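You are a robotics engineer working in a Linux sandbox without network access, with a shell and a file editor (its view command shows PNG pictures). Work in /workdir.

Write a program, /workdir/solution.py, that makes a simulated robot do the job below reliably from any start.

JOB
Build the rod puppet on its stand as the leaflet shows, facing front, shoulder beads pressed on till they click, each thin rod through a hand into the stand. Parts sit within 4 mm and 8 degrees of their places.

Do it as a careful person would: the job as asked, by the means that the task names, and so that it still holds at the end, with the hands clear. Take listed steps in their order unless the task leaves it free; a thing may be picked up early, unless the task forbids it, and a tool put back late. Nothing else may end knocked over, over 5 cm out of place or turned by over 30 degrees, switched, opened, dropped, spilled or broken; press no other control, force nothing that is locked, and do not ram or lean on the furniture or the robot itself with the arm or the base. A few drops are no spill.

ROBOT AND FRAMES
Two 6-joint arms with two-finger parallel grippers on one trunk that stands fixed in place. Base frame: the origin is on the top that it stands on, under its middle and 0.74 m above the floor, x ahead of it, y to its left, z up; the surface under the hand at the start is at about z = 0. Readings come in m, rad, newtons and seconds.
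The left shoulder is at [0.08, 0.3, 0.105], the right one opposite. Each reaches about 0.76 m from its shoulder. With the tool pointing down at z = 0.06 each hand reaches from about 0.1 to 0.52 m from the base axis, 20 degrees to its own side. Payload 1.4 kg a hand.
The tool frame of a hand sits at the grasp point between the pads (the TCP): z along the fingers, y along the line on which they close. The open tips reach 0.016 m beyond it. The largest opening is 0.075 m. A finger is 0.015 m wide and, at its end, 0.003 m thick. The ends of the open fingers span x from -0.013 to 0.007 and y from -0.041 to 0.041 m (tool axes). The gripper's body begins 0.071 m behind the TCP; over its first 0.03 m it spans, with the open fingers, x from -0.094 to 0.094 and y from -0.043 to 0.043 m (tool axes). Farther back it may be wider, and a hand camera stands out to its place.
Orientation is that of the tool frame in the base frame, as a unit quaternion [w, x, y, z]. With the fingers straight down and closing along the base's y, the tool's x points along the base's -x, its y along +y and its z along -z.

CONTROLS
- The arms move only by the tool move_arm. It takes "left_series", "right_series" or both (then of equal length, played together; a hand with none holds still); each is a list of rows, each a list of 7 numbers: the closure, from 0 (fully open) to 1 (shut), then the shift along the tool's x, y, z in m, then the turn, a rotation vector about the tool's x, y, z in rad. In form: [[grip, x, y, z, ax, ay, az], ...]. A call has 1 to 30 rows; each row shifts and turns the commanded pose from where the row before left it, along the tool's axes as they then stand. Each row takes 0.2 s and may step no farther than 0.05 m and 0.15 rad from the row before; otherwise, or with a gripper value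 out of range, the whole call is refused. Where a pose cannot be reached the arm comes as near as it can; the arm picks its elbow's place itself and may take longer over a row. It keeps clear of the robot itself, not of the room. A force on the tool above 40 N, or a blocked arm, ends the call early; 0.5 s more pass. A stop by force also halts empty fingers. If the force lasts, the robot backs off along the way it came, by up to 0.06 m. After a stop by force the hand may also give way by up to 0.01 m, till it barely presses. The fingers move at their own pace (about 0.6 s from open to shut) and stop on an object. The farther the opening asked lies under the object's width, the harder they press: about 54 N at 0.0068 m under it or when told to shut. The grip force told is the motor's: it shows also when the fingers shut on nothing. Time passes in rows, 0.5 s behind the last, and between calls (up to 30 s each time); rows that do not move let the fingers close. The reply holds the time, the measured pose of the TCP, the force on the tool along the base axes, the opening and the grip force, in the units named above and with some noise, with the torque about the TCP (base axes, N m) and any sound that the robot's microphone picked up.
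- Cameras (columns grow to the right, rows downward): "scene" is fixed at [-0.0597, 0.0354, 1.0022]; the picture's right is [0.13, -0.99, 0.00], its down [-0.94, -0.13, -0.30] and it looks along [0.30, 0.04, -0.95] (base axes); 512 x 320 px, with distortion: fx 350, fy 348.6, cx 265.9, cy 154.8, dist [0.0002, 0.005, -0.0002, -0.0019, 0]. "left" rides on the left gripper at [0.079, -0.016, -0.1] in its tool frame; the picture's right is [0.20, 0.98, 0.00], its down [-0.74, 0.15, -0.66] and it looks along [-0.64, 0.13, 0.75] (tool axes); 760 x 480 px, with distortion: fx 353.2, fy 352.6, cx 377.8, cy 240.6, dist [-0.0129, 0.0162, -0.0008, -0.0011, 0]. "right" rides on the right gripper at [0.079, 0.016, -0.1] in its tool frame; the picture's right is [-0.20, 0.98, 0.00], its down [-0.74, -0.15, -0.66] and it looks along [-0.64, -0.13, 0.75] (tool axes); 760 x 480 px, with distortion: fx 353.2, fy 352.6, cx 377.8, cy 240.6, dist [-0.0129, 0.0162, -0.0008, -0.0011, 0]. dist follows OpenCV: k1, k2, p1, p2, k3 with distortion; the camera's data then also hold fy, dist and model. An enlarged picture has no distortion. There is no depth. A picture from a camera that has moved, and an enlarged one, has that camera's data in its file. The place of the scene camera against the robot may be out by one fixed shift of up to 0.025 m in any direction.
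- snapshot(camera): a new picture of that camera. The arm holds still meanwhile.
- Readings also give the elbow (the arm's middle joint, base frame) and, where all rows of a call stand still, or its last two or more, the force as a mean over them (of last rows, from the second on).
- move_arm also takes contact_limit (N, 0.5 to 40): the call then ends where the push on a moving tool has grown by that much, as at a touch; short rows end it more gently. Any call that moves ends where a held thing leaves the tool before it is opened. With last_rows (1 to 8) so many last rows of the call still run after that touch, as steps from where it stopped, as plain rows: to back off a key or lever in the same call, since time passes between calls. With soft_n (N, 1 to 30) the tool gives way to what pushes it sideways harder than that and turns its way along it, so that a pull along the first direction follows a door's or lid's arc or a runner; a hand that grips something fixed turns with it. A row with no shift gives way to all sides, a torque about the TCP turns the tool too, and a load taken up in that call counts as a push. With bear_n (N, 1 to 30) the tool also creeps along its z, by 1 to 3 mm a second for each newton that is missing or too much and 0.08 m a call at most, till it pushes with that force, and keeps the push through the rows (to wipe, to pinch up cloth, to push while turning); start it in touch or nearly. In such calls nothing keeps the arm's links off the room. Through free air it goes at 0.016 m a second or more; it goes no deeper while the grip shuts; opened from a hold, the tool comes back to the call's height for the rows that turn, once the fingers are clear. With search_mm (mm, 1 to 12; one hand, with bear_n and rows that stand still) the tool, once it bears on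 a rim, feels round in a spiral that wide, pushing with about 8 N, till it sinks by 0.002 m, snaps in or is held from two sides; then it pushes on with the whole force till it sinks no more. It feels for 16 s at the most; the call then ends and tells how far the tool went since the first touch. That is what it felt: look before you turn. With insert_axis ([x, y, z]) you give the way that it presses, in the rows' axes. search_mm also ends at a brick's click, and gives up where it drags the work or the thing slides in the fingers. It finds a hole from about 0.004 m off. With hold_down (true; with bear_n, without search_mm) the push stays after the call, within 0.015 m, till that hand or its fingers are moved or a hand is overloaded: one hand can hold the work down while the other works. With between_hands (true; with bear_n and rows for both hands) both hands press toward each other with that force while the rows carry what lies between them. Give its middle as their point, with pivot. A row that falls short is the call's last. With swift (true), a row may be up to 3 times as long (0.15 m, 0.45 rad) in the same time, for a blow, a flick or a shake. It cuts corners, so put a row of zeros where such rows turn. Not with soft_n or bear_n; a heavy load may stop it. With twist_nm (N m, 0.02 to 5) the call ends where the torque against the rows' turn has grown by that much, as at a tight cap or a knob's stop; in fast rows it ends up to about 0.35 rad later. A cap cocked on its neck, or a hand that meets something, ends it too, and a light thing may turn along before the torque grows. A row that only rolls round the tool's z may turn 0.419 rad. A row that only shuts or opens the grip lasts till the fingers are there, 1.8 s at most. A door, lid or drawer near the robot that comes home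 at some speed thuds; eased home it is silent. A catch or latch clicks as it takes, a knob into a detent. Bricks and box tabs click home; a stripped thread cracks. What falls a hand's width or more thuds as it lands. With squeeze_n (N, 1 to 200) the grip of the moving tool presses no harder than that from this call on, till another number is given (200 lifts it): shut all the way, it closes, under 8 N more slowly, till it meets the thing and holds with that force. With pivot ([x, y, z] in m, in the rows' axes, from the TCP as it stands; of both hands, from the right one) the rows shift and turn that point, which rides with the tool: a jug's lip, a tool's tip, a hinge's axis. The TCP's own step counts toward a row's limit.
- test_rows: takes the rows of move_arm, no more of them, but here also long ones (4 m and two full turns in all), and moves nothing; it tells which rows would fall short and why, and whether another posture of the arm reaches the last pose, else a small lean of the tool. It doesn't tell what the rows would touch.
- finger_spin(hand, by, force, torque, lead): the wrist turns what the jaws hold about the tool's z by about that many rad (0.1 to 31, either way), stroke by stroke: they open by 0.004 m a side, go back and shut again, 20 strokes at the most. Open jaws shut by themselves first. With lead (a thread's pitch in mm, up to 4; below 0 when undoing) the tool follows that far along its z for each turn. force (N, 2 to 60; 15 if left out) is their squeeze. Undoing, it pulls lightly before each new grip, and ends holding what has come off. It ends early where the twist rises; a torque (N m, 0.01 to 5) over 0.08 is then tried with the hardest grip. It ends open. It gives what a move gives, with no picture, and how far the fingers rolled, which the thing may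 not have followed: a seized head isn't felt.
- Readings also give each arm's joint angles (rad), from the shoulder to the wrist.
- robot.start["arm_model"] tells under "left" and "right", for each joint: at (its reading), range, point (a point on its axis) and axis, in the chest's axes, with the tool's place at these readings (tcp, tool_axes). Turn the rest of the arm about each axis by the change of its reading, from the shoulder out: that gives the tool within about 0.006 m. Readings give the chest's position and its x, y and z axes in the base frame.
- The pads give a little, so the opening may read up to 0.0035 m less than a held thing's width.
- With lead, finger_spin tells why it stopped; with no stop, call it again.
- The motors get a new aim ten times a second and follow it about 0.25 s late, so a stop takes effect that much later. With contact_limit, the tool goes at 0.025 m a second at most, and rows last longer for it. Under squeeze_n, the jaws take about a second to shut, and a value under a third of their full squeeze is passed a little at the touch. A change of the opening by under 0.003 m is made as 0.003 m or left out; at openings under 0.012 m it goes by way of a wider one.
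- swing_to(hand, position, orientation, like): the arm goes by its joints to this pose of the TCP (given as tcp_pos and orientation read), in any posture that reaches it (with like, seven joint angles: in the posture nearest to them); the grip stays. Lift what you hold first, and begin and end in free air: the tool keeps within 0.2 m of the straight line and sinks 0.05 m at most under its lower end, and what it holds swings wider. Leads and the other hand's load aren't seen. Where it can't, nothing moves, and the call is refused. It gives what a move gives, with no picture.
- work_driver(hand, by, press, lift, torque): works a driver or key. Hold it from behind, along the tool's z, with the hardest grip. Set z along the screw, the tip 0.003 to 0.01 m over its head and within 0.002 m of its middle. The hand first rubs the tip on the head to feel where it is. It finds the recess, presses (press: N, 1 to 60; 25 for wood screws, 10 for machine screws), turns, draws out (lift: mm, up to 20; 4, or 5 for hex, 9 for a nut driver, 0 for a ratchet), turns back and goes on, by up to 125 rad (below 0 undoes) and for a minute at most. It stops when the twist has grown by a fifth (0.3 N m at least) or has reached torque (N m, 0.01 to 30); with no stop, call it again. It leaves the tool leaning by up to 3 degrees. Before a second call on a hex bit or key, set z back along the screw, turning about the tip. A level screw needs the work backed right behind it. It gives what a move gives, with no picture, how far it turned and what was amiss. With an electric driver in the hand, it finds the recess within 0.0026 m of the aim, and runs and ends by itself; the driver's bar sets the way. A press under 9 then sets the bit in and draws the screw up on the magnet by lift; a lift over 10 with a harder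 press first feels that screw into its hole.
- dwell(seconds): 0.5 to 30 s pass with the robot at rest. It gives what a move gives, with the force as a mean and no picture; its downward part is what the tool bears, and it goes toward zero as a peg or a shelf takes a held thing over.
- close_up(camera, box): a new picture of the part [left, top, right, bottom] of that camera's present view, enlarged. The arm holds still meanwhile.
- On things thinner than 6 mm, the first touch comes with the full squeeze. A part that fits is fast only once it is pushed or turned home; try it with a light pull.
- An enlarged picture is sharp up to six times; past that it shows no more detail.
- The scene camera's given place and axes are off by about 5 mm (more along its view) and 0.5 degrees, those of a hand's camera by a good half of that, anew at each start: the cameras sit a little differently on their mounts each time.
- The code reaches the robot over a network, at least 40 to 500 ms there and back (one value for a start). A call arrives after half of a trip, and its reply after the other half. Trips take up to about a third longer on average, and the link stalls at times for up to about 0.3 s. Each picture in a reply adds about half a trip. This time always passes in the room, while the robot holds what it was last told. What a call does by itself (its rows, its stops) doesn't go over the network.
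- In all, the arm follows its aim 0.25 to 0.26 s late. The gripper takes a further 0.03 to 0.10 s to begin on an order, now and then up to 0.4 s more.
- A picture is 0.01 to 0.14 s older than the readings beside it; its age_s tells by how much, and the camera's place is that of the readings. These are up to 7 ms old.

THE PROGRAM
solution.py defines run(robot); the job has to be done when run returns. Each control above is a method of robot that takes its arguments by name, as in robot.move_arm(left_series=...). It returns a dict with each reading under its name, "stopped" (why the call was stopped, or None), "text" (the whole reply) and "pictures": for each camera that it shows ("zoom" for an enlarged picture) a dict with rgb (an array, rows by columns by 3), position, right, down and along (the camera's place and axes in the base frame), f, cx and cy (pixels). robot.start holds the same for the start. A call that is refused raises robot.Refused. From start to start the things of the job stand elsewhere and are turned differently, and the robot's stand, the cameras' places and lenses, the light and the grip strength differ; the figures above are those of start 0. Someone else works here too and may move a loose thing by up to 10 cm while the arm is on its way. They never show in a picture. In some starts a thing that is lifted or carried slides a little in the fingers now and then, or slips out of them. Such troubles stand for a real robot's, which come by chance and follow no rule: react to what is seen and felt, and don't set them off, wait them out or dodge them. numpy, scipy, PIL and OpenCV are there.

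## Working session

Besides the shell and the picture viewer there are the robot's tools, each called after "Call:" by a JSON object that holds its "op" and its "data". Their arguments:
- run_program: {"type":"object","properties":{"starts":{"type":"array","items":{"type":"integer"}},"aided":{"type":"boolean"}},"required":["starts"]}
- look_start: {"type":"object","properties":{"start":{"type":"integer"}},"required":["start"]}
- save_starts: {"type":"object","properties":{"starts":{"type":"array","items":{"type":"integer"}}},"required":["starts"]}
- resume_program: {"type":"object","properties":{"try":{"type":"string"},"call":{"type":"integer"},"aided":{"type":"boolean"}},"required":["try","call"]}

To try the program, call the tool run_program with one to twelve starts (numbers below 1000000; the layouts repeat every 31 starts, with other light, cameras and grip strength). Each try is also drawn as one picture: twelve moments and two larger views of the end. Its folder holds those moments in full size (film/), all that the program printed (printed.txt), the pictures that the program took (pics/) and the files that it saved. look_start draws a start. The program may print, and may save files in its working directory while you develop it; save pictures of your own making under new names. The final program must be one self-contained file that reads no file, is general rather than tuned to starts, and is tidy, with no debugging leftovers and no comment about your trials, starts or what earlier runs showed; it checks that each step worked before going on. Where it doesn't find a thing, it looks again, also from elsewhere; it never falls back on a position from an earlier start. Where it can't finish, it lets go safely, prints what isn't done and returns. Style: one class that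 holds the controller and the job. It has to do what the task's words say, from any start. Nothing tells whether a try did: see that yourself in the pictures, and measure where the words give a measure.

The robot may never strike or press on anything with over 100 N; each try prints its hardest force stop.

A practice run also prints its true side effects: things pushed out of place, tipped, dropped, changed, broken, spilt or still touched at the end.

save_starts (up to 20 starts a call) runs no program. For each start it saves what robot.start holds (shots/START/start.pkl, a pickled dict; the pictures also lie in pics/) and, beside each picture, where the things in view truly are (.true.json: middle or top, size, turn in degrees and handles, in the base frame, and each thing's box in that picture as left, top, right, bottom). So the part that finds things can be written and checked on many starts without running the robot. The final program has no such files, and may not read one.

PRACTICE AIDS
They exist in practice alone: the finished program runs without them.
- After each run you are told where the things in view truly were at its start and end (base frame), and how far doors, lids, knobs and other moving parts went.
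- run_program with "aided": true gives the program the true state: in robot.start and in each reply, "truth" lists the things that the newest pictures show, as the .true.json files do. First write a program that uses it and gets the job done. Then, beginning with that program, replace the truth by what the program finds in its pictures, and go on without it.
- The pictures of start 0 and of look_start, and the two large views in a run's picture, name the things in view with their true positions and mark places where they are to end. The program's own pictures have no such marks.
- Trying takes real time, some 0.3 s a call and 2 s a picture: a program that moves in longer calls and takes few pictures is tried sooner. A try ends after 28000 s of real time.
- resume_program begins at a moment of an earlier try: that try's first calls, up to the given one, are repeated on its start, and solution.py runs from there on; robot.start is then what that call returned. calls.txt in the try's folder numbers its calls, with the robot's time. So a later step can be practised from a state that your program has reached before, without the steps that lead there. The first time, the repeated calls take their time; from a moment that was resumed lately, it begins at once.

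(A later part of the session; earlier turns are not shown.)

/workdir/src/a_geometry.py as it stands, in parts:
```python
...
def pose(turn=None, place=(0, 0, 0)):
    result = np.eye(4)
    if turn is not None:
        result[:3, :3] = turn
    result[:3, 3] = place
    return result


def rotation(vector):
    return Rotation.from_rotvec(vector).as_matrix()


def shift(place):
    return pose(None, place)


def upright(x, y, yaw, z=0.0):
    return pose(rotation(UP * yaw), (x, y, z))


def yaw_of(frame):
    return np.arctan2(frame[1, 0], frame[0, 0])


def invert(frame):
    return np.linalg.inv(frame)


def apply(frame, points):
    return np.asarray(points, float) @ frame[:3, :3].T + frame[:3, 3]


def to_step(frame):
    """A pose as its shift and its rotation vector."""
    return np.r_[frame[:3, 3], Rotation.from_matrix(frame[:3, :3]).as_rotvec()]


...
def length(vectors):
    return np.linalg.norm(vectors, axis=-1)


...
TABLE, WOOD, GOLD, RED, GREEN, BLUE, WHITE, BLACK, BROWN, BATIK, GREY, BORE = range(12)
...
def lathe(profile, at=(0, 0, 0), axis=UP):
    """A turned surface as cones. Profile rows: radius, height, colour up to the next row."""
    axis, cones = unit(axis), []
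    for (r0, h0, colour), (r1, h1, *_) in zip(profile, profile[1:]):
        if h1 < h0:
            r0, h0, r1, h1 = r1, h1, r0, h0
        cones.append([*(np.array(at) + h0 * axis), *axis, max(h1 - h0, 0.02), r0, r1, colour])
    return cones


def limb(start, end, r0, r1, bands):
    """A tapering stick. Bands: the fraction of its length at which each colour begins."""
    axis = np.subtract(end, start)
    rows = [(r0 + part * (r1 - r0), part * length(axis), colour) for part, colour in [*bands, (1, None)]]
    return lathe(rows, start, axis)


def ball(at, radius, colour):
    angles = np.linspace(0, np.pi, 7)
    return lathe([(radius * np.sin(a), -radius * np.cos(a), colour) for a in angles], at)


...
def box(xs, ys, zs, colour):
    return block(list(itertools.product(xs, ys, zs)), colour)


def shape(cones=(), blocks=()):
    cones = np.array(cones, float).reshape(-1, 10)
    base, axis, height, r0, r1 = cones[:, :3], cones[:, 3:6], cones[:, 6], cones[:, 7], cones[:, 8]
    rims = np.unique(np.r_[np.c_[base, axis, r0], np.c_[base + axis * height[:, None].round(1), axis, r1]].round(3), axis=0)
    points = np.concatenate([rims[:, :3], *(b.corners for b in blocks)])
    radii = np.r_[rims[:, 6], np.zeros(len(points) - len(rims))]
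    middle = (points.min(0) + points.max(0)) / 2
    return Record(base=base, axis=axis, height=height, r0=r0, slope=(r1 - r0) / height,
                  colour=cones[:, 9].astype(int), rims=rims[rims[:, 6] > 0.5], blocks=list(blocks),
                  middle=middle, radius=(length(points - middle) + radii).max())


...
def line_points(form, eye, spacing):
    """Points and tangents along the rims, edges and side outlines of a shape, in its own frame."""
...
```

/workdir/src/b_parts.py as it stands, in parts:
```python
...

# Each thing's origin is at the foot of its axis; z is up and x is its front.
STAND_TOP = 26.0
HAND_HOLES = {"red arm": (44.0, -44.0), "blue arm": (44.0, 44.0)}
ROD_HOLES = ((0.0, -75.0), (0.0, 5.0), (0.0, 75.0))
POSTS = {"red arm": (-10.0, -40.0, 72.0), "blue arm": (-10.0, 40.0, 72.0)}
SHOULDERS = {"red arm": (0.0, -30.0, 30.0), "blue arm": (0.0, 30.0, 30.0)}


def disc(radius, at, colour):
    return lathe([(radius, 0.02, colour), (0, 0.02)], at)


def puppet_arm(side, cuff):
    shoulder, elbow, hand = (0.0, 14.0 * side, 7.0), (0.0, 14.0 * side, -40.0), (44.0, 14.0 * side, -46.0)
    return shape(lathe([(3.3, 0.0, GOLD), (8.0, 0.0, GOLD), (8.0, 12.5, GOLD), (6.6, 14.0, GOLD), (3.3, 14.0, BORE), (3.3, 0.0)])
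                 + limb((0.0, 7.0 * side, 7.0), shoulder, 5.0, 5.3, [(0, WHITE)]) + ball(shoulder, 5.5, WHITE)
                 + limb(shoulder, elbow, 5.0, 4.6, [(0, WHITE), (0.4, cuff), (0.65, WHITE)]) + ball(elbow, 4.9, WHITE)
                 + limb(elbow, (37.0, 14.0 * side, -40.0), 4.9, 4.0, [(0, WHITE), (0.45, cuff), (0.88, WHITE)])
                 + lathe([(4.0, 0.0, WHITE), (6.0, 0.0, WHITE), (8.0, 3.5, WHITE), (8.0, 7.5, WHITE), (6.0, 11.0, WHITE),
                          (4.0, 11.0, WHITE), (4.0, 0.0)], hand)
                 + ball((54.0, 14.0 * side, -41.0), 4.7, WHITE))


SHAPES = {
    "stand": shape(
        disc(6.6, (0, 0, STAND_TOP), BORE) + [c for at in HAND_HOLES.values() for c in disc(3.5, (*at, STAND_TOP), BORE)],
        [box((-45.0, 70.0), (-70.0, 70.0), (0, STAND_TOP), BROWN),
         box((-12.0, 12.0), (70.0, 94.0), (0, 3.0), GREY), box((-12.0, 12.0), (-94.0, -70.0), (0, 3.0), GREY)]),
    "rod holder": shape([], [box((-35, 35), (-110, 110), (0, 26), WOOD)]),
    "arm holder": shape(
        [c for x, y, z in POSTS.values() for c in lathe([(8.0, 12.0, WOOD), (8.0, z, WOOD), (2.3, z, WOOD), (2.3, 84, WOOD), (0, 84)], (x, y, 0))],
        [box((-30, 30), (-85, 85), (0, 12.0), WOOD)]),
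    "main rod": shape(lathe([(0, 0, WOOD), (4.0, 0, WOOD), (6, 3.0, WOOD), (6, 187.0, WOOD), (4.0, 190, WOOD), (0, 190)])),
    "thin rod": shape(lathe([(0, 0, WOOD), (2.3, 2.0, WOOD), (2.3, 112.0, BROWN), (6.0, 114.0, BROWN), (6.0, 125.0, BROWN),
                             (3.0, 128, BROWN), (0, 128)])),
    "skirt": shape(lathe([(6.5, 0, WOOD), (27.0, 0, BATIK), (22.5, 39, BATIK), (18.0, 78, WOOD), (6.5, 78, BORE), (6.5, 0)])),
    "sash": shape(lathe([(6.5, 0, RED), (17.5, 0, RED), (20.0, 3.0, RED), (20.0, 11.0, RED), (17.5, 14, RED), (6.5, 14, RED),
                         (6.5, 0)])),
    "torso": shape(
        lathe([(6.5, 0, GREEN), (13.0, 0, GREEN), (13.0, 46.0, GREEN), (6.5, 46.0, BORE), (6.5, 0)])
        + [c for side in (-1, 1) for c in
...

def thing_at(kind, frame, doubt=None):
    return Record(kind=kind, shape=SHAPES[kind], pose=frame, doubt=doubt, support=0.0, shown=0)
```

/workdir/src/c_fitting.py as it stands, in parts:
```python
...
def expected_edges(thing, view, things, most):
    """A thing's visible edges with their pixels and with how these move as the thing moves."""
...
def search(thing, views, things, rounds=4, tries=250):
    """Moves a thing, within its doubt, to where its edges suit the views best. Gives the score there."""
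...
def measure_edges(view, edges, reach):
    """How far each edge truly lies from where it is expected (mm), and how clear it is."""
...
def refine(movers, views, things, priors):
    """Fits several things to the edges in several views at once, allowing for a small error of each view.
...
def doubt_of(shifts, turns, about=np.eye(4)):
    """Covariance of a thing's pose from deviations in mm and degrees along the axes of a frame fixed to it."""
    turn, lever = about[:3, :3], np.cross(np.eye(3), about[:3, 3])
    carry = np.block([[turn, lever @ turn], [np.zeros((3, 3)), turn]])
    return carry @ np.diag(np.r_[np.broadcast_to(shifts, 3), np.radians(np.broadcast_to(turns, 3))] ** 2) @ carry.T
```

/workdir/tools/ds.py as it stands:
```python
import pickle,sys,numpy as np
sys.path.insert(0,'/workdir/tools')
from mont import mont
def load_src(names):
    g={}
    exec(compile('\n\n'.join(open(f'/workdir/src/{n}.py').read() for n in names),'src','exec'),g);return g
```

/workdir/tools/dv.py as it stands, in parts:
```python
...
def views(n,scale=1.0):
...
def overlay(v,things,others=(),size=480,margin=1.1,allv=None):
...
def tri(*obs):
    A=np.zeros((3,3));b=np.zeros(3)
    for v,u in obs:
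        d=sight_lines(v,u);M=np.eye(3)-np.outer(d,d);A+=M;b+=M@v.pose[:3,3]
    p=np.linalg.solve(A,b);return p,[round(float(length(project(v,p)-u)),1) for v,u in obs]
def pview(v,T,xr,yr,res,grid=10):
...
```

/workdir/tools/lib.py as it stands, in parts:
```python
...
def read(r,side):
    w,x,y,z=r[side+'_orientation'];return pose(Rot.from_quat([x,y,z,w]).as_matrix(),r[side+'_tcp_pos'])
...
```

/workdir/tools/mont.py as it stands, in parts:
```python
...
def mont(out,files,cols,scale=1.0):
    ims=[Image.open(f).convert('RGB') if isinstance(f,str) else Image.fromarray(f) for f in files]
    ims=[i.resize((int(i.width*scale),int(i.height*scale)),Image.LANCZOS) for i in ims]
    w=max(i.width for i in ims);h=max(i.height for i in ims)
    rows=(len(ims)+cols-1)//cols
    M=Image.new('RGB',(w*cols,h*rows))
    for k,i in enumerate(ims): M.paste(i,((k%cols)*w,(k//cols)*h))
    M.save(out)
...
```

```bash
cd /workdir && cat >> tools/dv.py <<'EOF'
def tviews(n):
    s=pickle.load(open('/workdir/tmp/sim.pkl','rb'))[n];V=views(n,abs(s[0]))
    T=invert(upright(s[1].real/abs(s[0]),s[1].imag/abs(s[0]),np.angle(s[0])))
    for v in V.values(): v.pose=T@v.pose
    return V
EOF
cat > tmp/m3.py <<'EOF'
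import sys;sys.path.insert(0,'/workdir/tools')
from dv import *
W={n:tviews(n) for n in('g0','h3','h10')};ims=[]
def go(n,kind,T,ids,d,show=None,oth=[]):
    t=thing_at(kind,T,d);V=W[n]
    fit([t],[V[i] for i in ids],oth);print(n,kind,t.pose[:3,3],np.degrees(yaw_of(t.pose)),t.pose[:3,2],t.support)
    ims.extend(overlay(V[i],[t],oth,size=400) for i in (show or ids));return t
R=np.radians
go('g0','stand',upright(335,20,R(171)),(51,53,55,57),doubt_of((5,5,.1),(.1,.1,1)),(52,54,56,58))
go('h3','stand',upright(370,126,R(171)),(21,23,25,27),doubt_of((5,5,.1),(.1,.1,1)),(23,25))
go('g0','rod holder',upright(375,-239,R(171)),(76,78,80),doubt_of((2,2,.1),(.1,.1,1)),(76,78))
h=go('h10','arm holder',upright(259,-296,R(179)),(19,21,23,27,31,33),doubt_of((2,2,.1),(.1,.1,1)),(19,23,27,33))
go('h10','red arm',h.pose@shift(POSTS['red arm']),(20,22,24,26,28),doubt_of(2,3),None,[h])
go('h10','blue arm',h.pose@shift(POSTS['blue arm']),(30,32,34),doubt_of(2,3),None,[h])
mont('tmp/a.png',ims,5)
EOF
python tmp/m3.py
```

```text
g0 stand [347.05  18.53  -0.05] 170.674557899023 [0. 0. 1.] 0.4966974462497224
h3 stand [382.16 124.4   -0.07] 170.38619115753494 [ 0. -0.  1.] 0.49992305678850757
g0 rod holder [ 374.68 -239.15   -0.02] 170.71109342703718 [-0.  0.  1.] 0.5407969196620334
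h10 arm holder [ 259.36 -296.13    0.04] 179.02184377763263 [ 0. -0.  1.] 0.4751909146015722
h10 red arm [ 271.65 -256.28   71.4 ] -174.7657859256564 [-0.02 -0.01  1.  ] 0.4700218975661505
h10 blue arm [ 270.6  -336.18   71.3 ] 176.97067655383395 [-0.06 -0.08  1.  ] 0.4670020956492872
```

View /workdir/tmp/a.png

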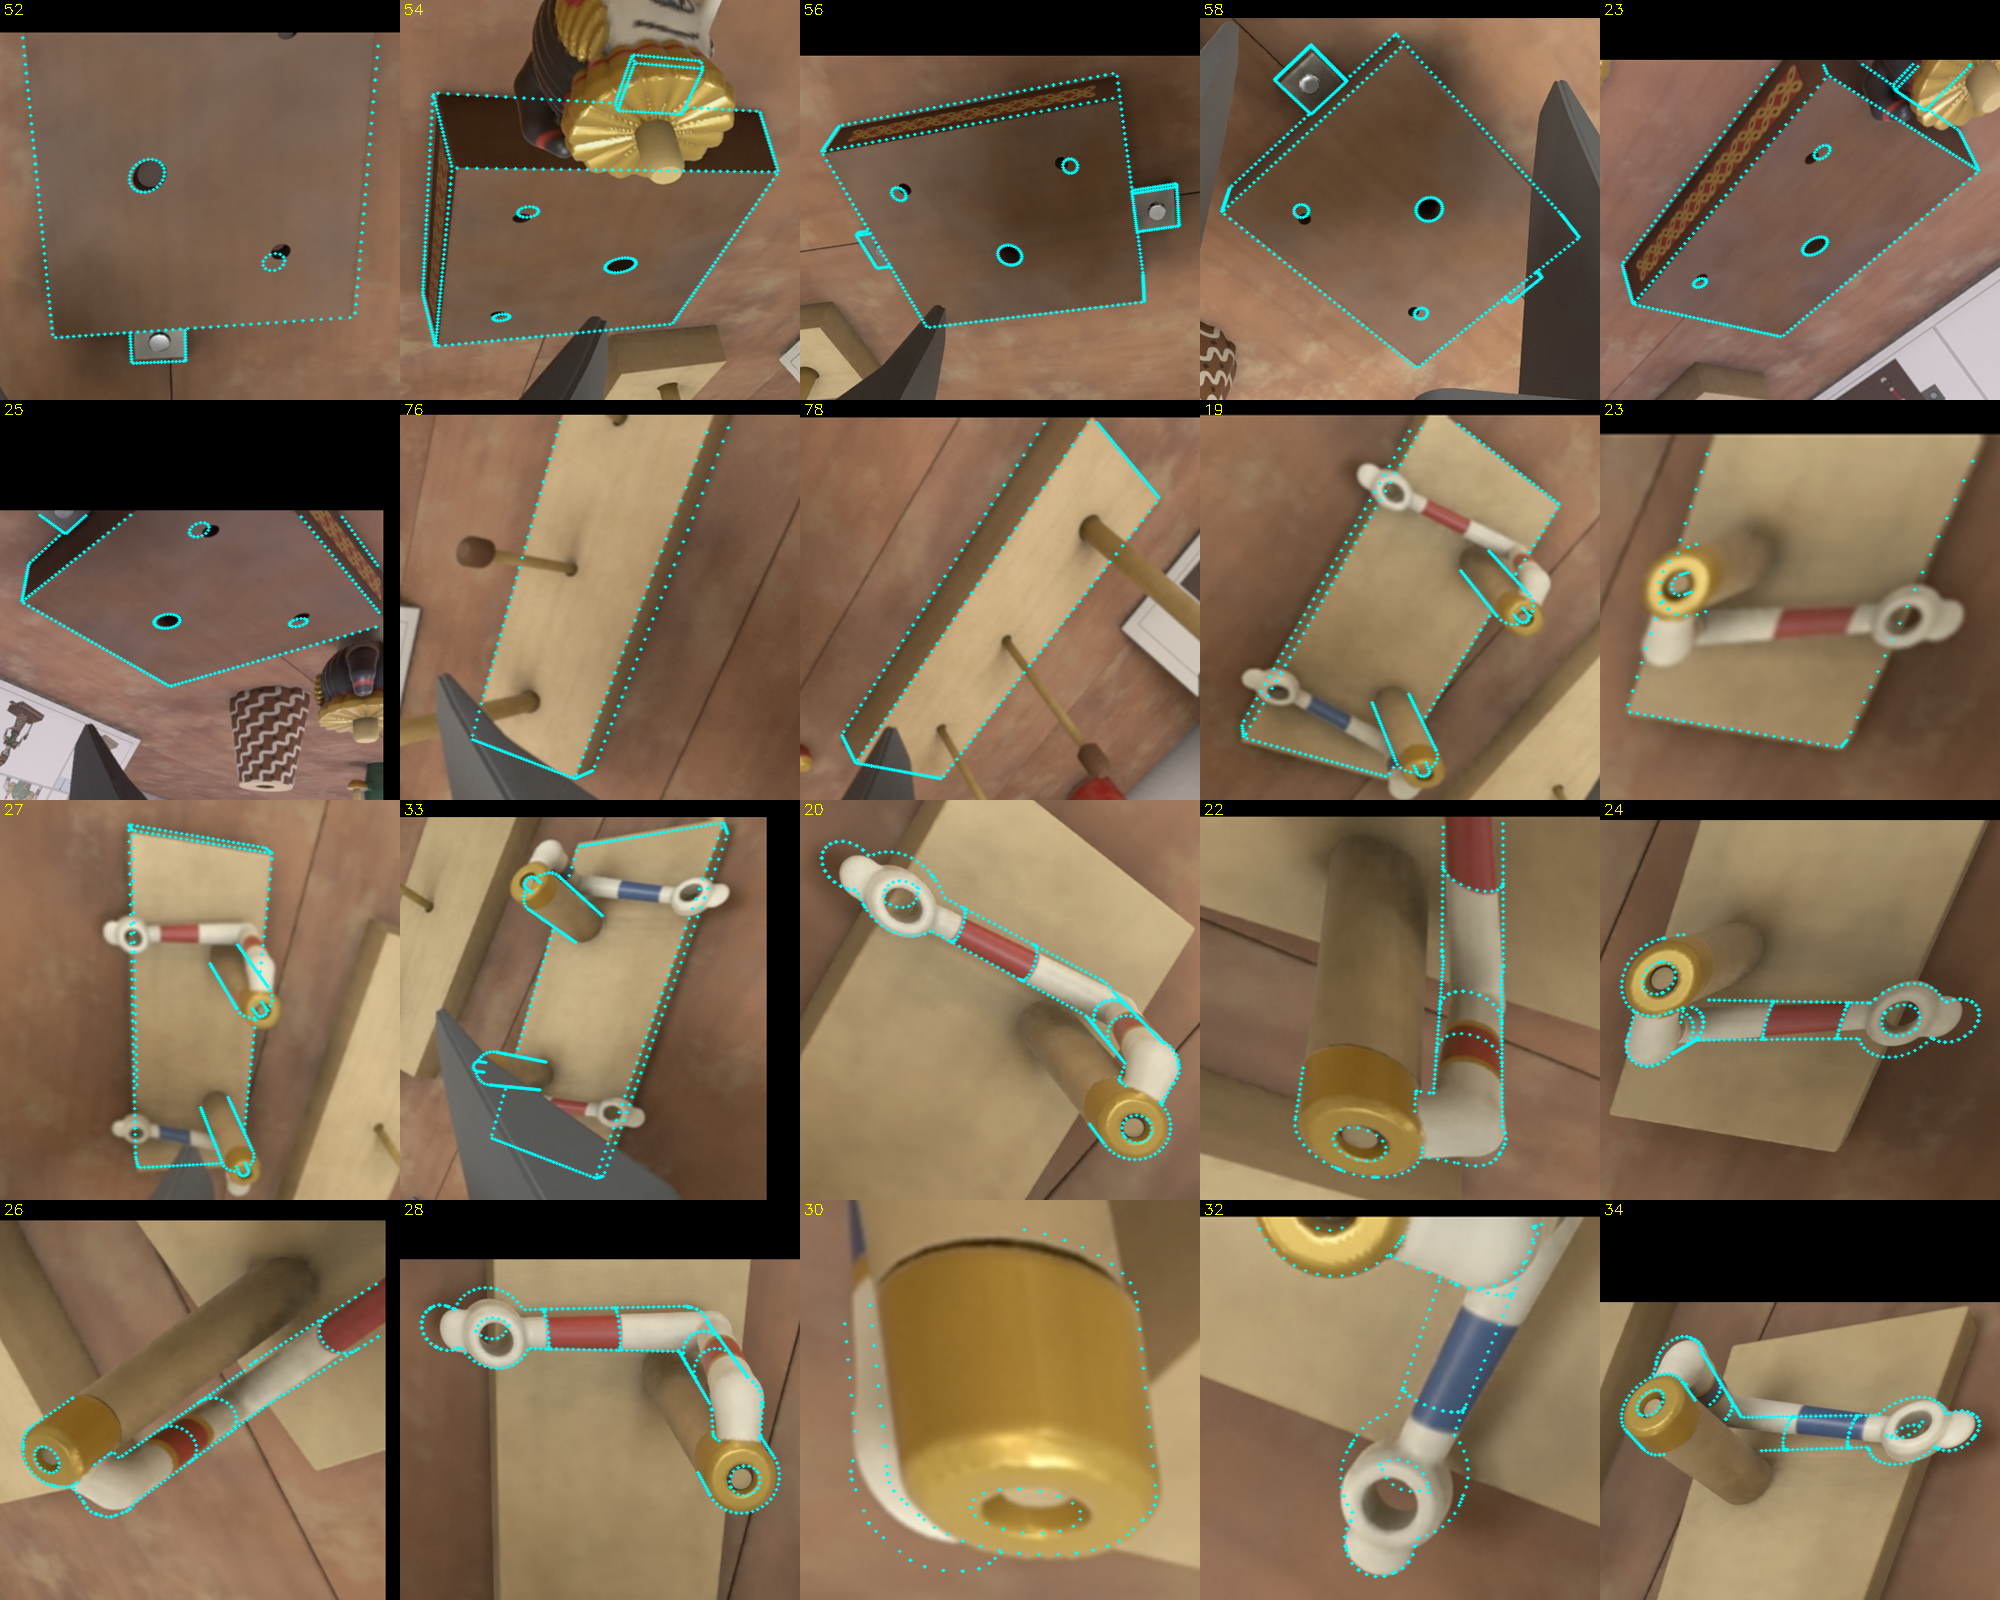

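```bash
cd /workdir && cat > tmp/m4.py <<'EOF'
import sys;sys.path.insert(0,'/workdir/tools')
from dv import *
W={n:tviews(n) for n in('g0','h3','h10')};ims=[];R=np.radians
V=W['h10']
def fr(o,x,y): x=np.array(x,float);y=np.array(y,float);return pose(np.c_[x,y,np.cross(x,y)],o)
# pixel picks from montage (scale .75, crop 60)
P=lambda i,c,r,u,v:(V[i],np.array([(u-480*c)/.75+60,(v*1080/1077-360*r)/.75]))
A=upright(271.5,-256.3,R(179),72)@pose(rotation(R([1.5,2.6,0])))
for n,o in dict(sleevetop=[P(20,2,0,1427,285),P(22,3,0,1568,174),P(24,0,1,100,500),P(26,1,1,794,507),P(28,2,1,1416,557)],ringtop=[P(20,2,0,1226,92),P(24,0,1,313,531),P(28,2,1,1196,428)],knob=[P(20,2,0,1189,68),P(24,0,1,349,533),P(28,2,1,1162,424)],elbow=[P(20,2,0,1416,186),P(22,3,0,1629,98),P(28,2,1,1393,423),P(26,1,1,905,482)],sh=[P(22,3,0,1624,163),P(24,0,1,88,555),P(26,1,1,836,520),P(28,2,1,1413,480)],cuff0=[P(20,2,0,1338,145),P(24,0,1,192,538),P(28,2,1,1306,425)],cuff1=[P(20,2,0,1272,116),P(24,0,1,263,534),P(28,2,1,1242,425)]).items():
    p,e=tri(*o);print(n,apply(invert(A),p),e)
V=W['h3']
h=thing_at('head',upright(350,237,R(66)),doubt_of((3,3,.1),(.1,.1,2)));fit([h],[V[i] for i in(14,16,19)],[]);print(h.pose[:3,3],np.degrees(yaw_of(h.pose)))
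ims=[overlay(V[i],[h],size=500) for i in(14,16,19)]
ims.append(pview(V[16],h.pose@fr((0,0,0),(1,0,0),(0,0,1)),(-50,50),(-15,85),0.2))
for i in(14,16,19): print(apply(invert(h.pose),V[i].pose[:3,3]))
for n,o in dict(peg=[P(14,0,0,357,102),P(16,1,0,641,259),P(19,2,0,1339,258)],pegfoot=[P(14,0,0,352,121),P(16,1,0,664,239),P(19,2,0,1329,231)],nose=[P(16,1,0,784,242),P(19,2,0,1335,82)],noseroot=[P(16,1,0,748,242),P(19,2,0,1337,138)],ear=[P(14,0,0,268,157),P(16,1,0,722,157),P(19,2,0,1243,178)],curltip=[P(14,0,0,359,219),P(16,1,0,628,170)],curlband=[P(14,0,0,359,236),P(16,1,0,626,152),P(19,2,0,1264,277)],curl=[P(14,0,0,353,245),P(16,1,0,631,134)]).items():
    p,e=tri(*o);print(n,apply(invert(h.pose),p),e)
V=W['h10'];t=thing_at('torso',upright(581,351,R(4)),doubt_of((3,3,.1),(.1,.1,2)));fit([t],[V[i] for i in(15,17)],[]);print(t.pose[:3,3])
ims+=[overlay(V[i],[t],size=500) for i in(15,17)]
ims.append(pview(V[17],t.pose@fr((0,0,0),(0,1,0),(0,0,1)),(-50,50),(-25,75),0.2))
V=W['g0'];ims.append(pview(V[78],upright(374.68,-239.15,R(170.71),26)@fr((0,0,0),(0,1,0),(-1,0,0)),(-100,100),(-40,40),0.4))
mont('tmp/a.png',ims,4)
EOF
python tmp/m4.py
```

```text
sleevetop [ 0.27  0.39 12.95] [2.7, 2.8, 1.3, 0.6, 0.4]
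ringtop [ 45.46  -9.21 -38.99] [1.7, 2.9, 1.5]
knob [ 53.45  -9.01 -40.65] [0.6, 2.0, 2.4]
elbow [ -1.81 -17.23 -32.25] [2.0, 7.7, 3.4, 6.2]
sh [ -0.09 -13.72   2.23] [1.8, 3.1, 5.0, 2.4]
cuff0 [ 18.83 -13.69 -36.97] [1.0, 0.6, 0.6]
cuff1 [ 34.61 -10.93 -38.92] [2.9, 2.6, 2.8]
[350.74 238.62  -0.01] 66.18838408851657
[-82.44  71.89 315.29]
[ 37.18 236.12 173.27]
[146.6  144.92 253.27]
peg [ 0.18 -0.11 70.8 ] [2.5, 2.8, 4.6]
pegfoot [-0.26 -1.28 59.65] [5.3, 4.1, 3.3]
nose [27.35  0.62 31.9 ] [1.3, 1.6]
noseroot [18.36 -1.14 41.11] [7.5, 9.1]
ear [-3.25 18.6  38.8 ] [5.2, 4.6, 4.3]
curltip [-23.84  -0.33  52.53] [6.7, 6.3]
curlband [-28.42   1.41  49.96] [6.3, 8.2, 7.7]
curl [-30.2    1.08  44.84] [2.1, 2.0]
[582.31 351.32   0.01]
```

View /workdir/tmp/a.png

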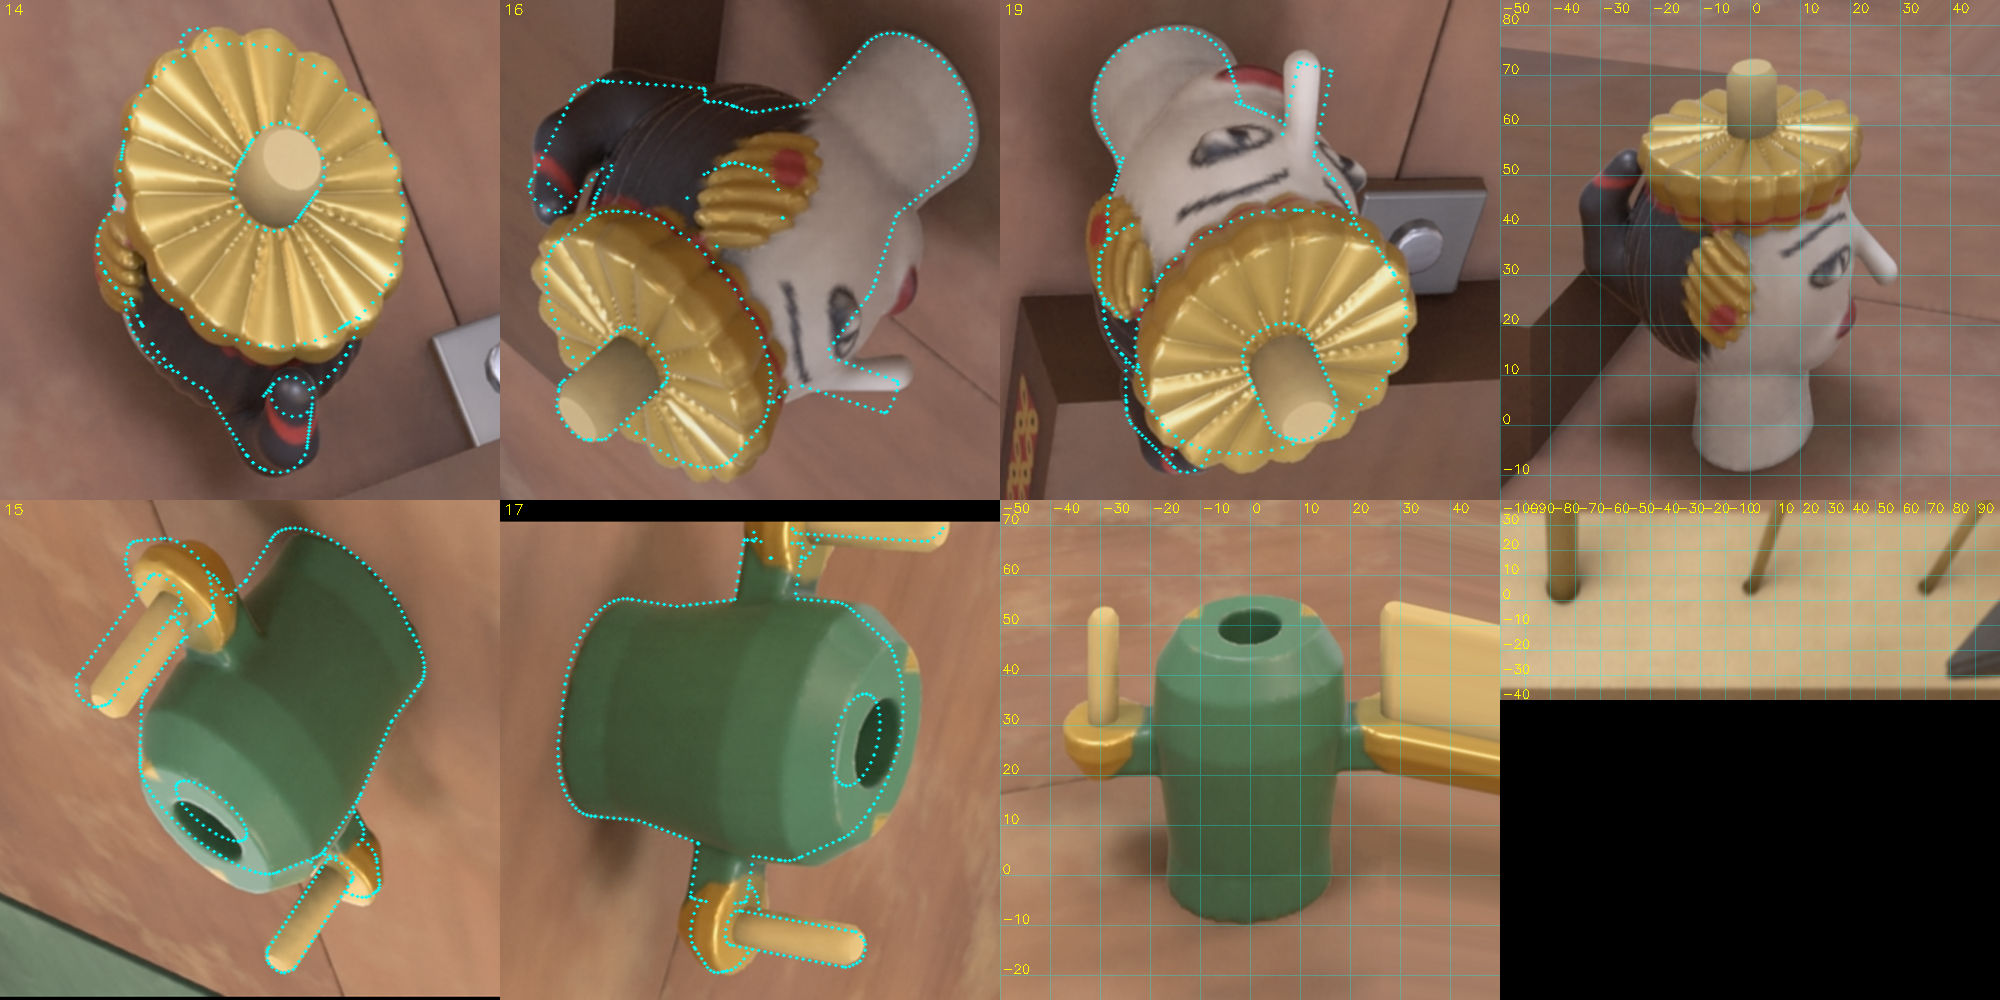

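```bash
cd /workdir && python - <<'EOF'
s=open('src/b_parts.py').read()
i=s.index("# Each thing's origin");j=s.index("def thing_at")
s=s[:i]+'''# Each thing's origin is at the foot of its axis; z is up and x is its front.
STAND_TOP = 26
SOCKET_FLOOR = 6
HAND_HOLES = {"red arm": (46, -41, STAND_TOP), "blue arm": (46, 41, STAND_TOP)}
ROD_HOLES = {"main rod": (-5, -75, SOCKET_FLOOR), "first thin rod": (-5, 0, SOCKET_FLOOR),
             "second thin rod": (-5, 70, SOCKET_FLOOR)}
POSTS = {arm: (-12.0, 40.0 * side, 72.0) for arm, side in (("red arm", -1), ("blue arm", 1))}
SHOULDERS = {arm: (0, 29.0 * side, 31.5) for arm, side in (("red arm", -1), ("blue arm", 1))}


def disc(radius, at, colour):
    return lathe([(radius, 0.02, colour), (0, 0.02)], at)


def puppet_arm(side, cuff):
    shoulder, elbow, hand = (0, 13.7 * side, 3.0), (-1.5, 17.2 * side, -34.0), (45.5, 9.2 * side, -46.0)
    return shape(lathe([(3.3, 0, GOLD), (7.5, 0, GOLD), (7.5, 12.0, GOLD), (6.4, 13.0, GOLD), (3.3, 13.0, BORE), (3.3, 0)])
                 + limb((0, 7 * side, 6.5), shoulder, 4.5, 5.3, [(0, WHITE)]) + ball(shoulder, 5.5, WHITE)
                 + limb(shoulder, elbow, 5.0, 4.6, [(0, WHITE), (15.0, cuff), (24.0, WHITE)]) + ball(elbow, 4.9, WHITE)
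                 + limb(elbow, (40, 10.0 * side, -39.7), 4.8, 3.8, [(0, WHITE), (21.0, cuff), (37.0, WHITE)])
                 + lathe([(4.0, 0, WHITE), (6.0, 0, WHITE), (7.8, 3.5, WHITE), (7.8, 7.0, WHITE), (6.0, 10.0, WHITE),
                          (4.0, 10.0, WHITE), (4.0, 0)], hand)
                 + ball((53.5, 9.0 * side, -41.0), 4.7, WHITE))


SHAPES = {
    "stand": shape(
        disc(6.6, (0, 0, STAND_TOP), BORE) + [c for at in HAND_HOLES.values() for c in disc(3.5, at, BORE)],
        [box((-45.0, 70.0), (-70.0, 70.0), (0, STAND_TOP), BROWN),
         box((-12.0, 12.0), (70, 94.0), (0, 3), GREY), box((-12.0, 12.0), (-94.0, -70), (0, 3), GREY)]),
    "rod holder": shape([], [box((-35, 35), (-110, 110), (0, 26), WOOD)]),
    "arm holder": shape(
        [c for x, y, z in POSTS.values() for c in lathe([(8.0, 12, WOOD), (8.0, z, WOOD), (2.3, z, WOOD), (2.3, 84, WOOD), (0, 84)], (x, y, 0))],
        [box((-30, 30), (-85, 85), (0, 12.0), WOOD)]),
    "main rod": shape(lathe([(0, 0, WOOD), (4.0, 0, WOOD), (6, 3.0, WOOD), (6, 187.0, WOOD), (4.0, 190, WOOD), (0, 190)])),
    "thin rod": shape(lathe([(0, 0, WOOD), (2.3, 2.0, WOOD), (2.3, 112.0, BROWN), (6.0, 114.0, BROWN), (6.0, 125.0, BROWN),
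                             (3.0, 128, BROWN), (0, 128)])),
    "skirt": shape(lathe([(6.5, 0, WOOD), (27.0, 0, BATIK), (23.3, 39, BATIK), (18.0, 78, WOOD), (6.5, 78, BORE), (6.5, 0)])),
    "sash": shape(lathe([(6.5, 0, RED), (17.5, 0, RED), (20.0, 3.0, RED), (20.0, 11.0, RED), (17.5, 14, RED), (6.5, 14, RED),
                         (6.5, 0)])),
    "torso": shape(
        lathe([(6.5, 0, GREEN), (11, 0, GREEN), (11, 50.0, GREEN), (6.5, 50.0, BORE), (6.5, 0)])
        + [c for side in (-1, 1) for c in
           lathe([(13.5, 0, GREEN), (13.0, 10.0, GREEN), (15.5, 30.0, GREEN), (15.5, 43.0, GREEN), (11.5, 49.5, GREEN), (10, 49.5)], (0, 3.0 * side, 0))
           + limb((0, 16 * side, 26.5), (0, 26 * side, 26.5), 5.0, 5.0, [(0, GREEN)])]
        + [c for at in SHOULDERS.values() for c in
           lathe([(0, -11.0, GOLD), (4.5, -9.0, GOLD), (8.0, -2.0, GOLD), (7.0, 0, GOLD), (2.9, 0, WOOD), (2.9, 20.0, WOOD), (1.9, 21.5, WOOD), (0, 21.5)], at)]),
    "red arm": puppet_arm(-1, RED),
    "blue arm": puppet_arm(1, BLUE),
    "bead": shape(lathe([(0, 0, RED), (5.5, 0, RED), (7.0, 3.0, RED), (7.0, 10.0, RED), (6.3, 11.5, GOLD), (3.0, 15, GOLD), (0, 15)])),
    "collar": shape(lathe([(6.7, 0, BLUE), (17.0, 0, BLUE), (17.5, 8.0, GOLD), (11.0, 12, GOLD), (6.7, 12, BORE), (6.7, 0)])),
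    "head": shape(
        lathe([(0, 0, WHITE), (11.7, 0, WHITE), (10.5, 14.0, WHITE), (11, 20)])
        + lathe([(8.0, 14, WHITE), (14.0, 20, WHITE), (16.5, 28, WHITE), (17.5, 38, WHITE), (16.5, 51)], (3.0, 0, 0))
        + [c for side in (-1, 1) for c in
           lathe([(17.5, 50.0, GOLD), (18.5, 54, GOLD), (18.5, 60.0, GOLD), (0, 60.0)], (3.0 * side, 0, 0))]
        + lathe([(5.0, 59, WOOD), (5.0, 70.0, WOOD), (3.5, 72, WOOD), (0, 72)])
        + lathe([(6.0, 17, BLACK), (13.0, 24, BLACK), (17.0, 34, BLACK), (17.0, 44, BLACK), (15.0, 51)], (-6.5, 0, 0))
        + limb((18.0, 0, 42), (27.0, 0, 32.3), 2.5, 2.4, [(0, WHITE)]) + ball((27.0, 0, 32.3), 2.4, WHITE)
        + limb((-22.0, 0, 32.0), (-29.5, 0, 45.0), 6.0, 5.0, [(0, BLACK)]) + ball((-29.5, 0, 45.0), 5.0, BLACK)
        + limb((-29.5, 0, 45.0), (-24.0, 0, 53.0), 4.5, 3.0, [(0, BLACK)])
        + [c for side in (-1, 1) for c in
           lathe([(0, 27.0, GOLD), (5.5, 31, GOLD), (7.0, 38, GOLD), (5.0, 45, GOLD), (0, 49.0)], (-4.0, 14.5 * side, 0))]),
    "crown": shape(lathe([(0, 0, GOLD), (18.0, 0, GOLD), (18.3, 4.0, GREEN), (18.5, 8.0, GOLD), (18.8, 13.0, GOLD), (15.0, 15.0, RED),
                          (16.0, 22.0, RED), (14.5, 24.0, GOLD), (8.0, 33.0, GOLD), (4.0, 36.0, GOLD), (5.0, 39.0, GOLD), (2.0, 42, GOLD), (0, 42)])),
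}


'''+s[j:]
open('src/b_parts.py','w').write(s)
EOF
cat > tools/pfit.py <<'EOF'
from dv import *
import re
from scipy.spatial import cKDTree
R=np.radians
def shapes_of(text,kinds):
    i=text.index('SHAPES = {');j=text.index('\n}\n',i)
    items=re.split(r'\n    (?=")',text[i:j])
    g=dict(G);exec(text[:i]+'SHAPES = {'+''.join('\n'+it for it in items[1:] if it.split('"')[1] in kinds)+'\n}',g);return g['SHAPES']
def pfit(regions,obs,iters=5,sig=0.7,write=True):
    """obs: list of (thing, views, others, doubt)"""
    text=open('/workdir/src/b_parts.py').read();sp=[]
    for a,b in regions:
        i=text.index(a);j=text.index(b,i+len(a))
        sp+=[(i+m.start(),i+m.end()) for m in re.finditer(r'-?\d+\.\d+',text[i:j])]
    sp.sort();x0=np.array([float(text[a:b]) for a,b in sp]);x=x0.copy();kinds={o[0].kind for o in obs}
    def mk(x,f='%.4f'):
        t=text
        for (a,b),v in list(zip(sp,x))[::-1]: t=t[:a]+f%v+t[b:]
        return t
    P0=[o[0].pose for o in obs]
    for it in range(iters):
        S=shapes_of(mk(x),kinds);Sp=[shapes_of(mk(x+0.013*e),kinds) for e in np.eye(len(x))]
        nv=sum(len(o[1]) for o in obs);n=len(x)+6*len(obs)+3*nv;H=np.zeros((n,n));b=np.zeros(n);H[:len(x),:len(x)]=np.eye(len(x))/sig**2;b[:len(x)]=(x0-x)/sig**2;c=len(x);rs=[]
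        for (t,vs,oth,d),p0 in zip(obs,P0):
            t.shape=S[t.kind];t.doubt=d
            if it==0: search(t,vs,oth)
            refine([t],vs,oth,[(p0,d)]);c0=c;c+=6;H[c0:c,c0:c]=np.linalg.inv(d);b[c0:c]=H[c0:c,c0:c]@to_step(invert(t.pose)@p0)
            for v in vs:
                H[c:c+3,c:c+3]=np.eye(3)/0.25**2;c+=3;e=expected_edges(t,v,oth,600)
                if not e: continue
                gap,cl=measure_edges(v,e,1.5 if it<2 else 0.8);eye=apply(invert(t.pose),v.pose[:3,3]);spc=max(1.2,2.5*length(t.shape.middle-eye)/v.f)
                loc=apply(invert(t.pose),e.points);nl=e.normals@t.pose[:3,:3];J=np.zeros((len(loc),n))
                for k,s in enumerate(Sp):
                    q=line_points(s[t.kind],eye,spc)[0];dd,ii=cKDTree(q).query(loc);J[:,k]=np.where(dd<0.06,((q[ii]-loc)*nl).sum(1)/0.013,0)
                J[:,c0:c0+6]=(e.moves*e.normals).sum(2).T;J[:,c-3:c]=e.normals
                w=cl**2/(1+(gap/(0.8 if it<2 else 0.4))**2)/0.25**2;H+=J.T*w@J;b+=J.T*w@gap;rs.append(np.sum(np.abs(gap)*cl)/cl.sum())
        x=x+np.linalg.solve(H,b)[:len(x)]
    print(kinds,np.round(rs,2),[round(o[0].support,2) for o in obs])
    S=shapes_of(mk(x),kinds)
    for (t,vs,oth,d),p0 in zip(obs,P0): t.shape=S[t.kind];refine([t],vs,oth,[(p0,d)])
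    if write: open('/workdir/src/b_parts.py','w').write(mk(x,'%.1f'))
W={n:tviews(n) for n in('g0','h3','h10')}
flat=doubt_of((2,2,.02),(.02,.02,2))
def ob(n,kind,T,ids,oth=[],d=flat): return (thing_at(kind,T,d),[W[n][i] for i in ids],oth,d)
def U(x,y,yaw): return upright(x,y,R(yaw-90))
OB=dict(skirt=[ob('g0','skirt',U(185,60,0),(14,16,18))],sash=[ob('g0','sash',U(247,126,0),(20,22,24)),ob('h3','sash',U(259,256,0),(14,19,33))],
 torso=[ob('g0','torso',U(341,271,-53),(26,29,31)),ob('h10','torso',U(582,351,94),(15,17))],collar=[ob('g0','collar',U(241,307,0),(33,35,37,39)),ob('h3','collar',U(236,172,0),(19,23,33))],
 head=[ob('g0','head',U(334,160,126),(41,44,54)),ob('h3','head',U(350.7,238.6,156),(14,16,19))],crown=[ob('g0','crown',U(393,372,0),(46,48,50))],
 bead=[ob('g0','bead',U(260,-335,0),(72,74))],stand=[ob('g0','stand',U(347,18.5,-99.3),(52,54,56,58)),ob('h3','stand',U(382.2,124.4,-99.5),(21,23,25,27))])
OB['arm holder']=[ob('h10','arm holder',U(259.4,-296.1,-91),(19,20,21,22,23,24,26,27,28,31,33,34)),ob('h3','arm holder',U(258,-69,-90),(30,31,32,33,34,35))]
OB['rod holder']=[ob('g0','rod holder',U(374.7,-239.15,-99.3),(76,78,80,66,70)),ob('h10','rod holder',U(365,-351,-100),(21,22,25,26))]
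OB['arm']=[ob(n,k,h[0].pose@shift(POSTS[k])@pose(rotation(R([s*1.5,2.6,0]))),ids,[h[0]],doubt_of((1.5,1.5,.3),.4)) for n,h,k,s,ids in(('h10',OB['arm holder'][0],'red arm',1,(20,22,24,26,28)),('h10',OB['arm holder'][0],'blue arm',-1,(30,32,34)),('h3',OB['arm holder'][1],'red arm',1,(31,33,35)),('h3',OB['arm holder'][1],'blue arm',-1,(31,35)))]
OB['thin rod']=[ob('g0','thin rod',OB['rod holder'][0][0].pose@shift(ROD_HOLES[k]),(66,68,70,76,78,80),[OB['rod holder'][0][0]],doubt_of((1,1,.1),(2.5,2.5,.1))) for k in('first thin rod','second thin rod')]
OB['main rod']=[ob(n,'main rod',h[0].pose@shift(ROD_HOLES['main rod']),ids,[h[0]],doubt_of((1,1,.1),(1,1,.1))) for n,h,ids in(('g0',OB['rod holder'][0],(60,62,64,78)),('h10',OB['rod holder'][1],(22,26)))]
EOF
sed -i 's/base + axis \* height\[:, None\].round(1), axis, r1\]\].round(3), axis=0)/base + axis * height[:, None], axis, r1]].round(3), axis=0)/; s/max(h1 - h0, 0.02)/max(h1 - h0, 1e-4)/' src/a_geometry.py
cat > tmp/m5.py <<'EOF'
import sys;sys.path.insert(0,'/workdir/tools')
from pfit import *
E='\n    "'
for k in('skirt','sash','collar','bead','thin rod','main rod','stand','head'): pfit([(f'"{k}": shape',E)],OB[k])
pfit([('"crown": shape','\n}')],OB['crown'])
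pfit([('"torso": shape',E),('SHOULDERS =','\n')],OB['torso'])
pfit([('"arm holder": shape',E),('POSTS =','\n')],OB['arm holder'])
pfit([('def puppet_arm','SHAPES')],OB['arm'])
for o in OB['arm']: print(to_step(invert(o[2][0].pose)@o[0].pose)*[1,1,1,57,57,57])
ims=[]
for k,n in(('torso',4),('head',4),('crown',2),('arm',7),('thin rod',2),('stand',1)): ims+=[overlay(v,[o[0]],o[2],400) for o in OB[k] for v in o[1]][1 if k!='stand' else 2:][:n]
mont('tmp/a.png',ims,5)
EOF
cp src/b_parts.py tmp/b_guess.py; time python tmp/m5.py; sed -n '/^POSTS/,/^}/p' src/b_parts.py
```

```text
{'skirt'} [0.3  0.26 0.33] [np.float64(0.63)]
{'sash'} [0.35 0.32 0.21 0.29 0.39 0.52] [np.float64(0.76), np.float64(0.57)]
{'collar'} [0.32 0.28 0.27 0.23 0.34 0.22 0.47] [np.float64(0.8), np.float64(0.63)]
{'bead'} [0.13 0.15] [np.float64(0.7)]
{'thin rod'} [0.08 0.22 0.15 0.16 0.11 0.3  0.08 0.15 0.16 0.15 0.25] [np.float64(0.7), np.float64(0.62)]
{'main rod'} [0.42 0.49 0.1  0.16 0.15 0.18] [np.float64(0.67), np.float64(0.84)]
{'stand'} [0.26 0.24 0.27 0.29 0.32 0.31 0.23 0.21] [np.float64(0.55), np.float64(0.6)]
{'head'} [0.31 0.25 0.33 0.28 0.31 0.26] [np.float64(0.69), np.float64(0.69)]
{'crown'} [0.31 0.28 0.22] [np.float64(0.65)]
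{'torso'} [0.3  0.27 0.21 0.29 0.38] [np.float64(0.64), np.float64(0.68)]
{'arm holder'} [0.24 0.24 0.13 0.16 0.33 0.25 0.25 0.4  0.22 0.31 0.17 0.21 0.33 0.27 0.38 0.25 0.27 0.18] [np.float64(0.56), np.float64(0.54)]
{'red arm', 'blue arm'} [0.18 0.12 0.26 0.16 0.13 0.37 0.33 0.23 0.15 0.28 0.26 0.14 0.17] [np.float64(0.73), np.float64(0.72), np.float64(0.67), np.float64(0.71)]
[-12.22 -39.95  72.19   1.64   2.57  -0.06]
[-12.37  40.08  71.94  -1.82   2.36  -0.2 ]
[-12.13 -39.83  72.05   1.56   2.53   0.25]
[-12.    40.13  72.18  -1.64   2.66  -0.38]
POSTS = {arm: (-11.9, 40.0 * side, 73.4) for arm, side in (("red arm", -1), ("blue arm", 1))}
SHOULDERS = {arm: (0, 29.0 * side, 32.1) for arm, side in (("red arm", -1), ("blue arm", 1))}


def disc(radius, at, colour):
    return lathe([(radius, 0.02, colour), (0, 0.02)], at)


def puppet_arm(side, cuff):
    shoulder, elbow, hand = (0, 14.1 * side, 2.9), (-2.2, 17.0 * side, -35.9), (45.6, 9.7 * side, -45.9)
    return shape(lathe([(3.3, 0, GOLD), (7.8, 0, GOLD), (7.8, 11.8, GOLD), (6.6, 13.3, GOLD), (3.3, 13.3, BORE), (3.2, 0)])
                 + limb((0, 7 * side, 8.2), shoulder, 4.2, 5.7, [(0, WHITE)]) + ball(shoulder, 5.8, WHITE)
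                 + limb(shoulder, elbow, 5.4, 3.4, [(0, WHITE), (15.0, cuff), (24.0, WHITE)]) + ball(elbow, 4.9, WHITE)
                 + limb(elbow, (40, 10.8 * side, -40.3), 4.1, 3.7, [(0, WHITE), (21.0, cuff), (37.0, WHITE)])
                 + lathe([(4.0, 0, WHITE), (5.9, 0, WHITE), (6.9, 2.1, WHITE), (6.9, 7.1, WHITE), (5.5, 9.9, WHITE),
                          (3.5, 10.0, WHITE), (4.0, 0)], hand)
                 + ball((53.1, 10.4 * side, -41.8), 3.7, WHITE))


SHAPES = {
    "stand": shape(
        disc(6.3, (0, 0, STAND_TOP), BORE) + [c for at in HAND_HOLES.values() for c in disc(2.8, at, BORE)],
        [box((-44.9, 68.2), (-70.1, 70.1), (0, STAND_TOP), BROWN),
         box((-12.0, 11.2), (70, 92.5), (0, 3), GREY), box((-11.5, 11.5), (-92.0, -70), (0, 3), GREY)]),
    "rod holder": shape([], [box((-35, 35), (-110, 110), (0, 26), WOOD)]),
    "arm holder": shape(
        [c for x, y, z in POSTS.values() for c in lathe([(7.4, 12, WOOD), (7.6, z, WOOD), (0.7, z, WOOD), (2.0, 84, WOOD), (0, 84)], (x, y, 0))],
        [box((-30, 30), (-85, 85), (0, 15.1), WOOD)]),
    "main rod": shape(lathe([(0, 0, WOOD), (4.0, 0, WOOD), (6, 3.0, WOOD), (6, 187.3, WOOD), (4.6, 190, WOOD), (0, 190)])),
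    "thin rod": shape(lathe([(0, 0, WOOD), (2.4, 2.0, WOOD), (2.7, 109.7, BROWN), (6.0, 112.5, BROWN), (6.0, 124.2, BROWN),
                             (3.1, 128, BROWN), (0, 128)])),
    "skirt": shape(lathe([(6.5, 0, WOOD), (27.0, 0, BATIK), (22.9, 39, BATIK), (17.6, 78, WOOD), (6.3, 78, BORE), (6.5, 0)])),
    "sash": shape(lathe([(6.6, 0, RED), (16.6, 0, RED), (18.9, 1.2, RED), (19.6, 11.3, RED), (17.7, 14, RED), (6.8, 14, RED),
                         (6.9, 0)])),
    "torso": shape(
        lathe([(6.8, 0, GREEN), (11, 0, GREEN), (11, 50.3, GREEN), (6.4, 49.9, BORE), (6.2, 0)])
        + [c for side in (-1, 1) for c in
           lathe([(12.0, 0, GREEN), (11.9, 9.8, GREEN), (14.4, 30.1, GREEN), (14.3, 42.8, GREEN), (10.6, 49.6, GREEN), (10, 50.0)], (0, 3.8 * side, 0))
           + limb((0, 16 * side, 26.9), (0, 26 * side, 27.1), 5.0, 5.5, [(0, GREEN)])]
        + [c for at in SHOULDERS.values() for c in
           lathe([(0, -11.0, GOLD), (4.6, -9.3, GOLD), (7.8, -4.0, GOLD), (7.7, 0, GOLD), (3.0, 0, WOOD), (3.0, 19.7, WOOD), (2.0, 21.2, WOOD), (0, 21.5)], at)]),
    "red arm": puppet_arm(-1, RED),
    "blue arm": puppet_arm(1, BLUE),
    "bead": shape(lathe([(0, 0, RED), (5.5, 0, RED), (7.0, 2.1, RED), (7.4, 11.0, RED), (6.3, 11.5, GOLD), (3.0, 15, GOLD), (0, 15)])),
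    "collar": shape(lathe([(6.8, 0, BLUE), (17.2, 0, BLUE), (17.0, 9.0, GOLD), (9.3, 12, GOLD), (6.3, 12, BORE), (6.9, 0)])),
    "head": shape(
        lathe([(0, 0, WHITE), (11.9, 0, WHITE), (10.7, 14.0, WHITE), (11, 20)])
        + lathe([(9.2, 14, WHITE), (14.3, 20, WHITE), (16.5, 28, WHITE), (17.0, 38, WHITE), (15.2, 51)], (3.3, 0, 0))
        + [c for side in (-1, 1) for c in
           lathe([(16.4, 47.7, GOLD), (19.4, 54, GOLD), (19.1, 58.9, GOLD), (0, 60.0)], (2.4 * side, 0, 0))]
        + lathe([(5.0, 59, WOOD), (5.0, 69.2, WOOD), (3.7, 72, WOOD), (0, 72)])
        + lathe([(7.1, 17, BLACK), (14.0, 24, BLACK), (17.7, 34, BLACK), (16.9, 44, BLACK), (15.7, 51)], (-7.6, 0, 0))
        + limb((17.8, 0, 42), (26.2, 0, 31.4), 1.9, 2.5, [(0, WHITE)]) + ball((26.6, 0, 31.0), 2.6, WHITE)
        + limb((-23.0, 0, 32.0), (-30.2, 0, 44.5), 6.5, 4.8, [(0, BLACK)]) + ball((-30.2, 0, 44.7), 4.7, BLACK)
        + limb((-29.6, 0, 44.6), (-24.8, 0, 53.4), 4.5, 2.6, [(0, BLACK)])
        + [c for side in (-1, 1) for c in
           lathe([(0, 25.3, GOLD), (5.7, 31, GOLD), (6.9, 38, GOLD), (6.0, 45, GOLD), (0, 49.0)], (-3.3, 15.2 * side, 0))]),
    "crown": shape(lathe([(0, 0, GOLD), (18.1, 0, GOLD), (18.6, 4.7, GREEN), (18.6, 8.0, GOLD), (18.6, 12.2, GOLD), (15.5, 16.0, RED),
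                          (16.2, 22.1, RED), (14.6, 24.5, GOLD), (8.9, 32.1, GOLD), (4.1, 36.0, GOLD), (5.7, 38.0, GOLD), (2.0, 42, GOLD), (0, 42)])),
}
real	0m48.295s
user	1m0.654s
sys	0m0.204s
```

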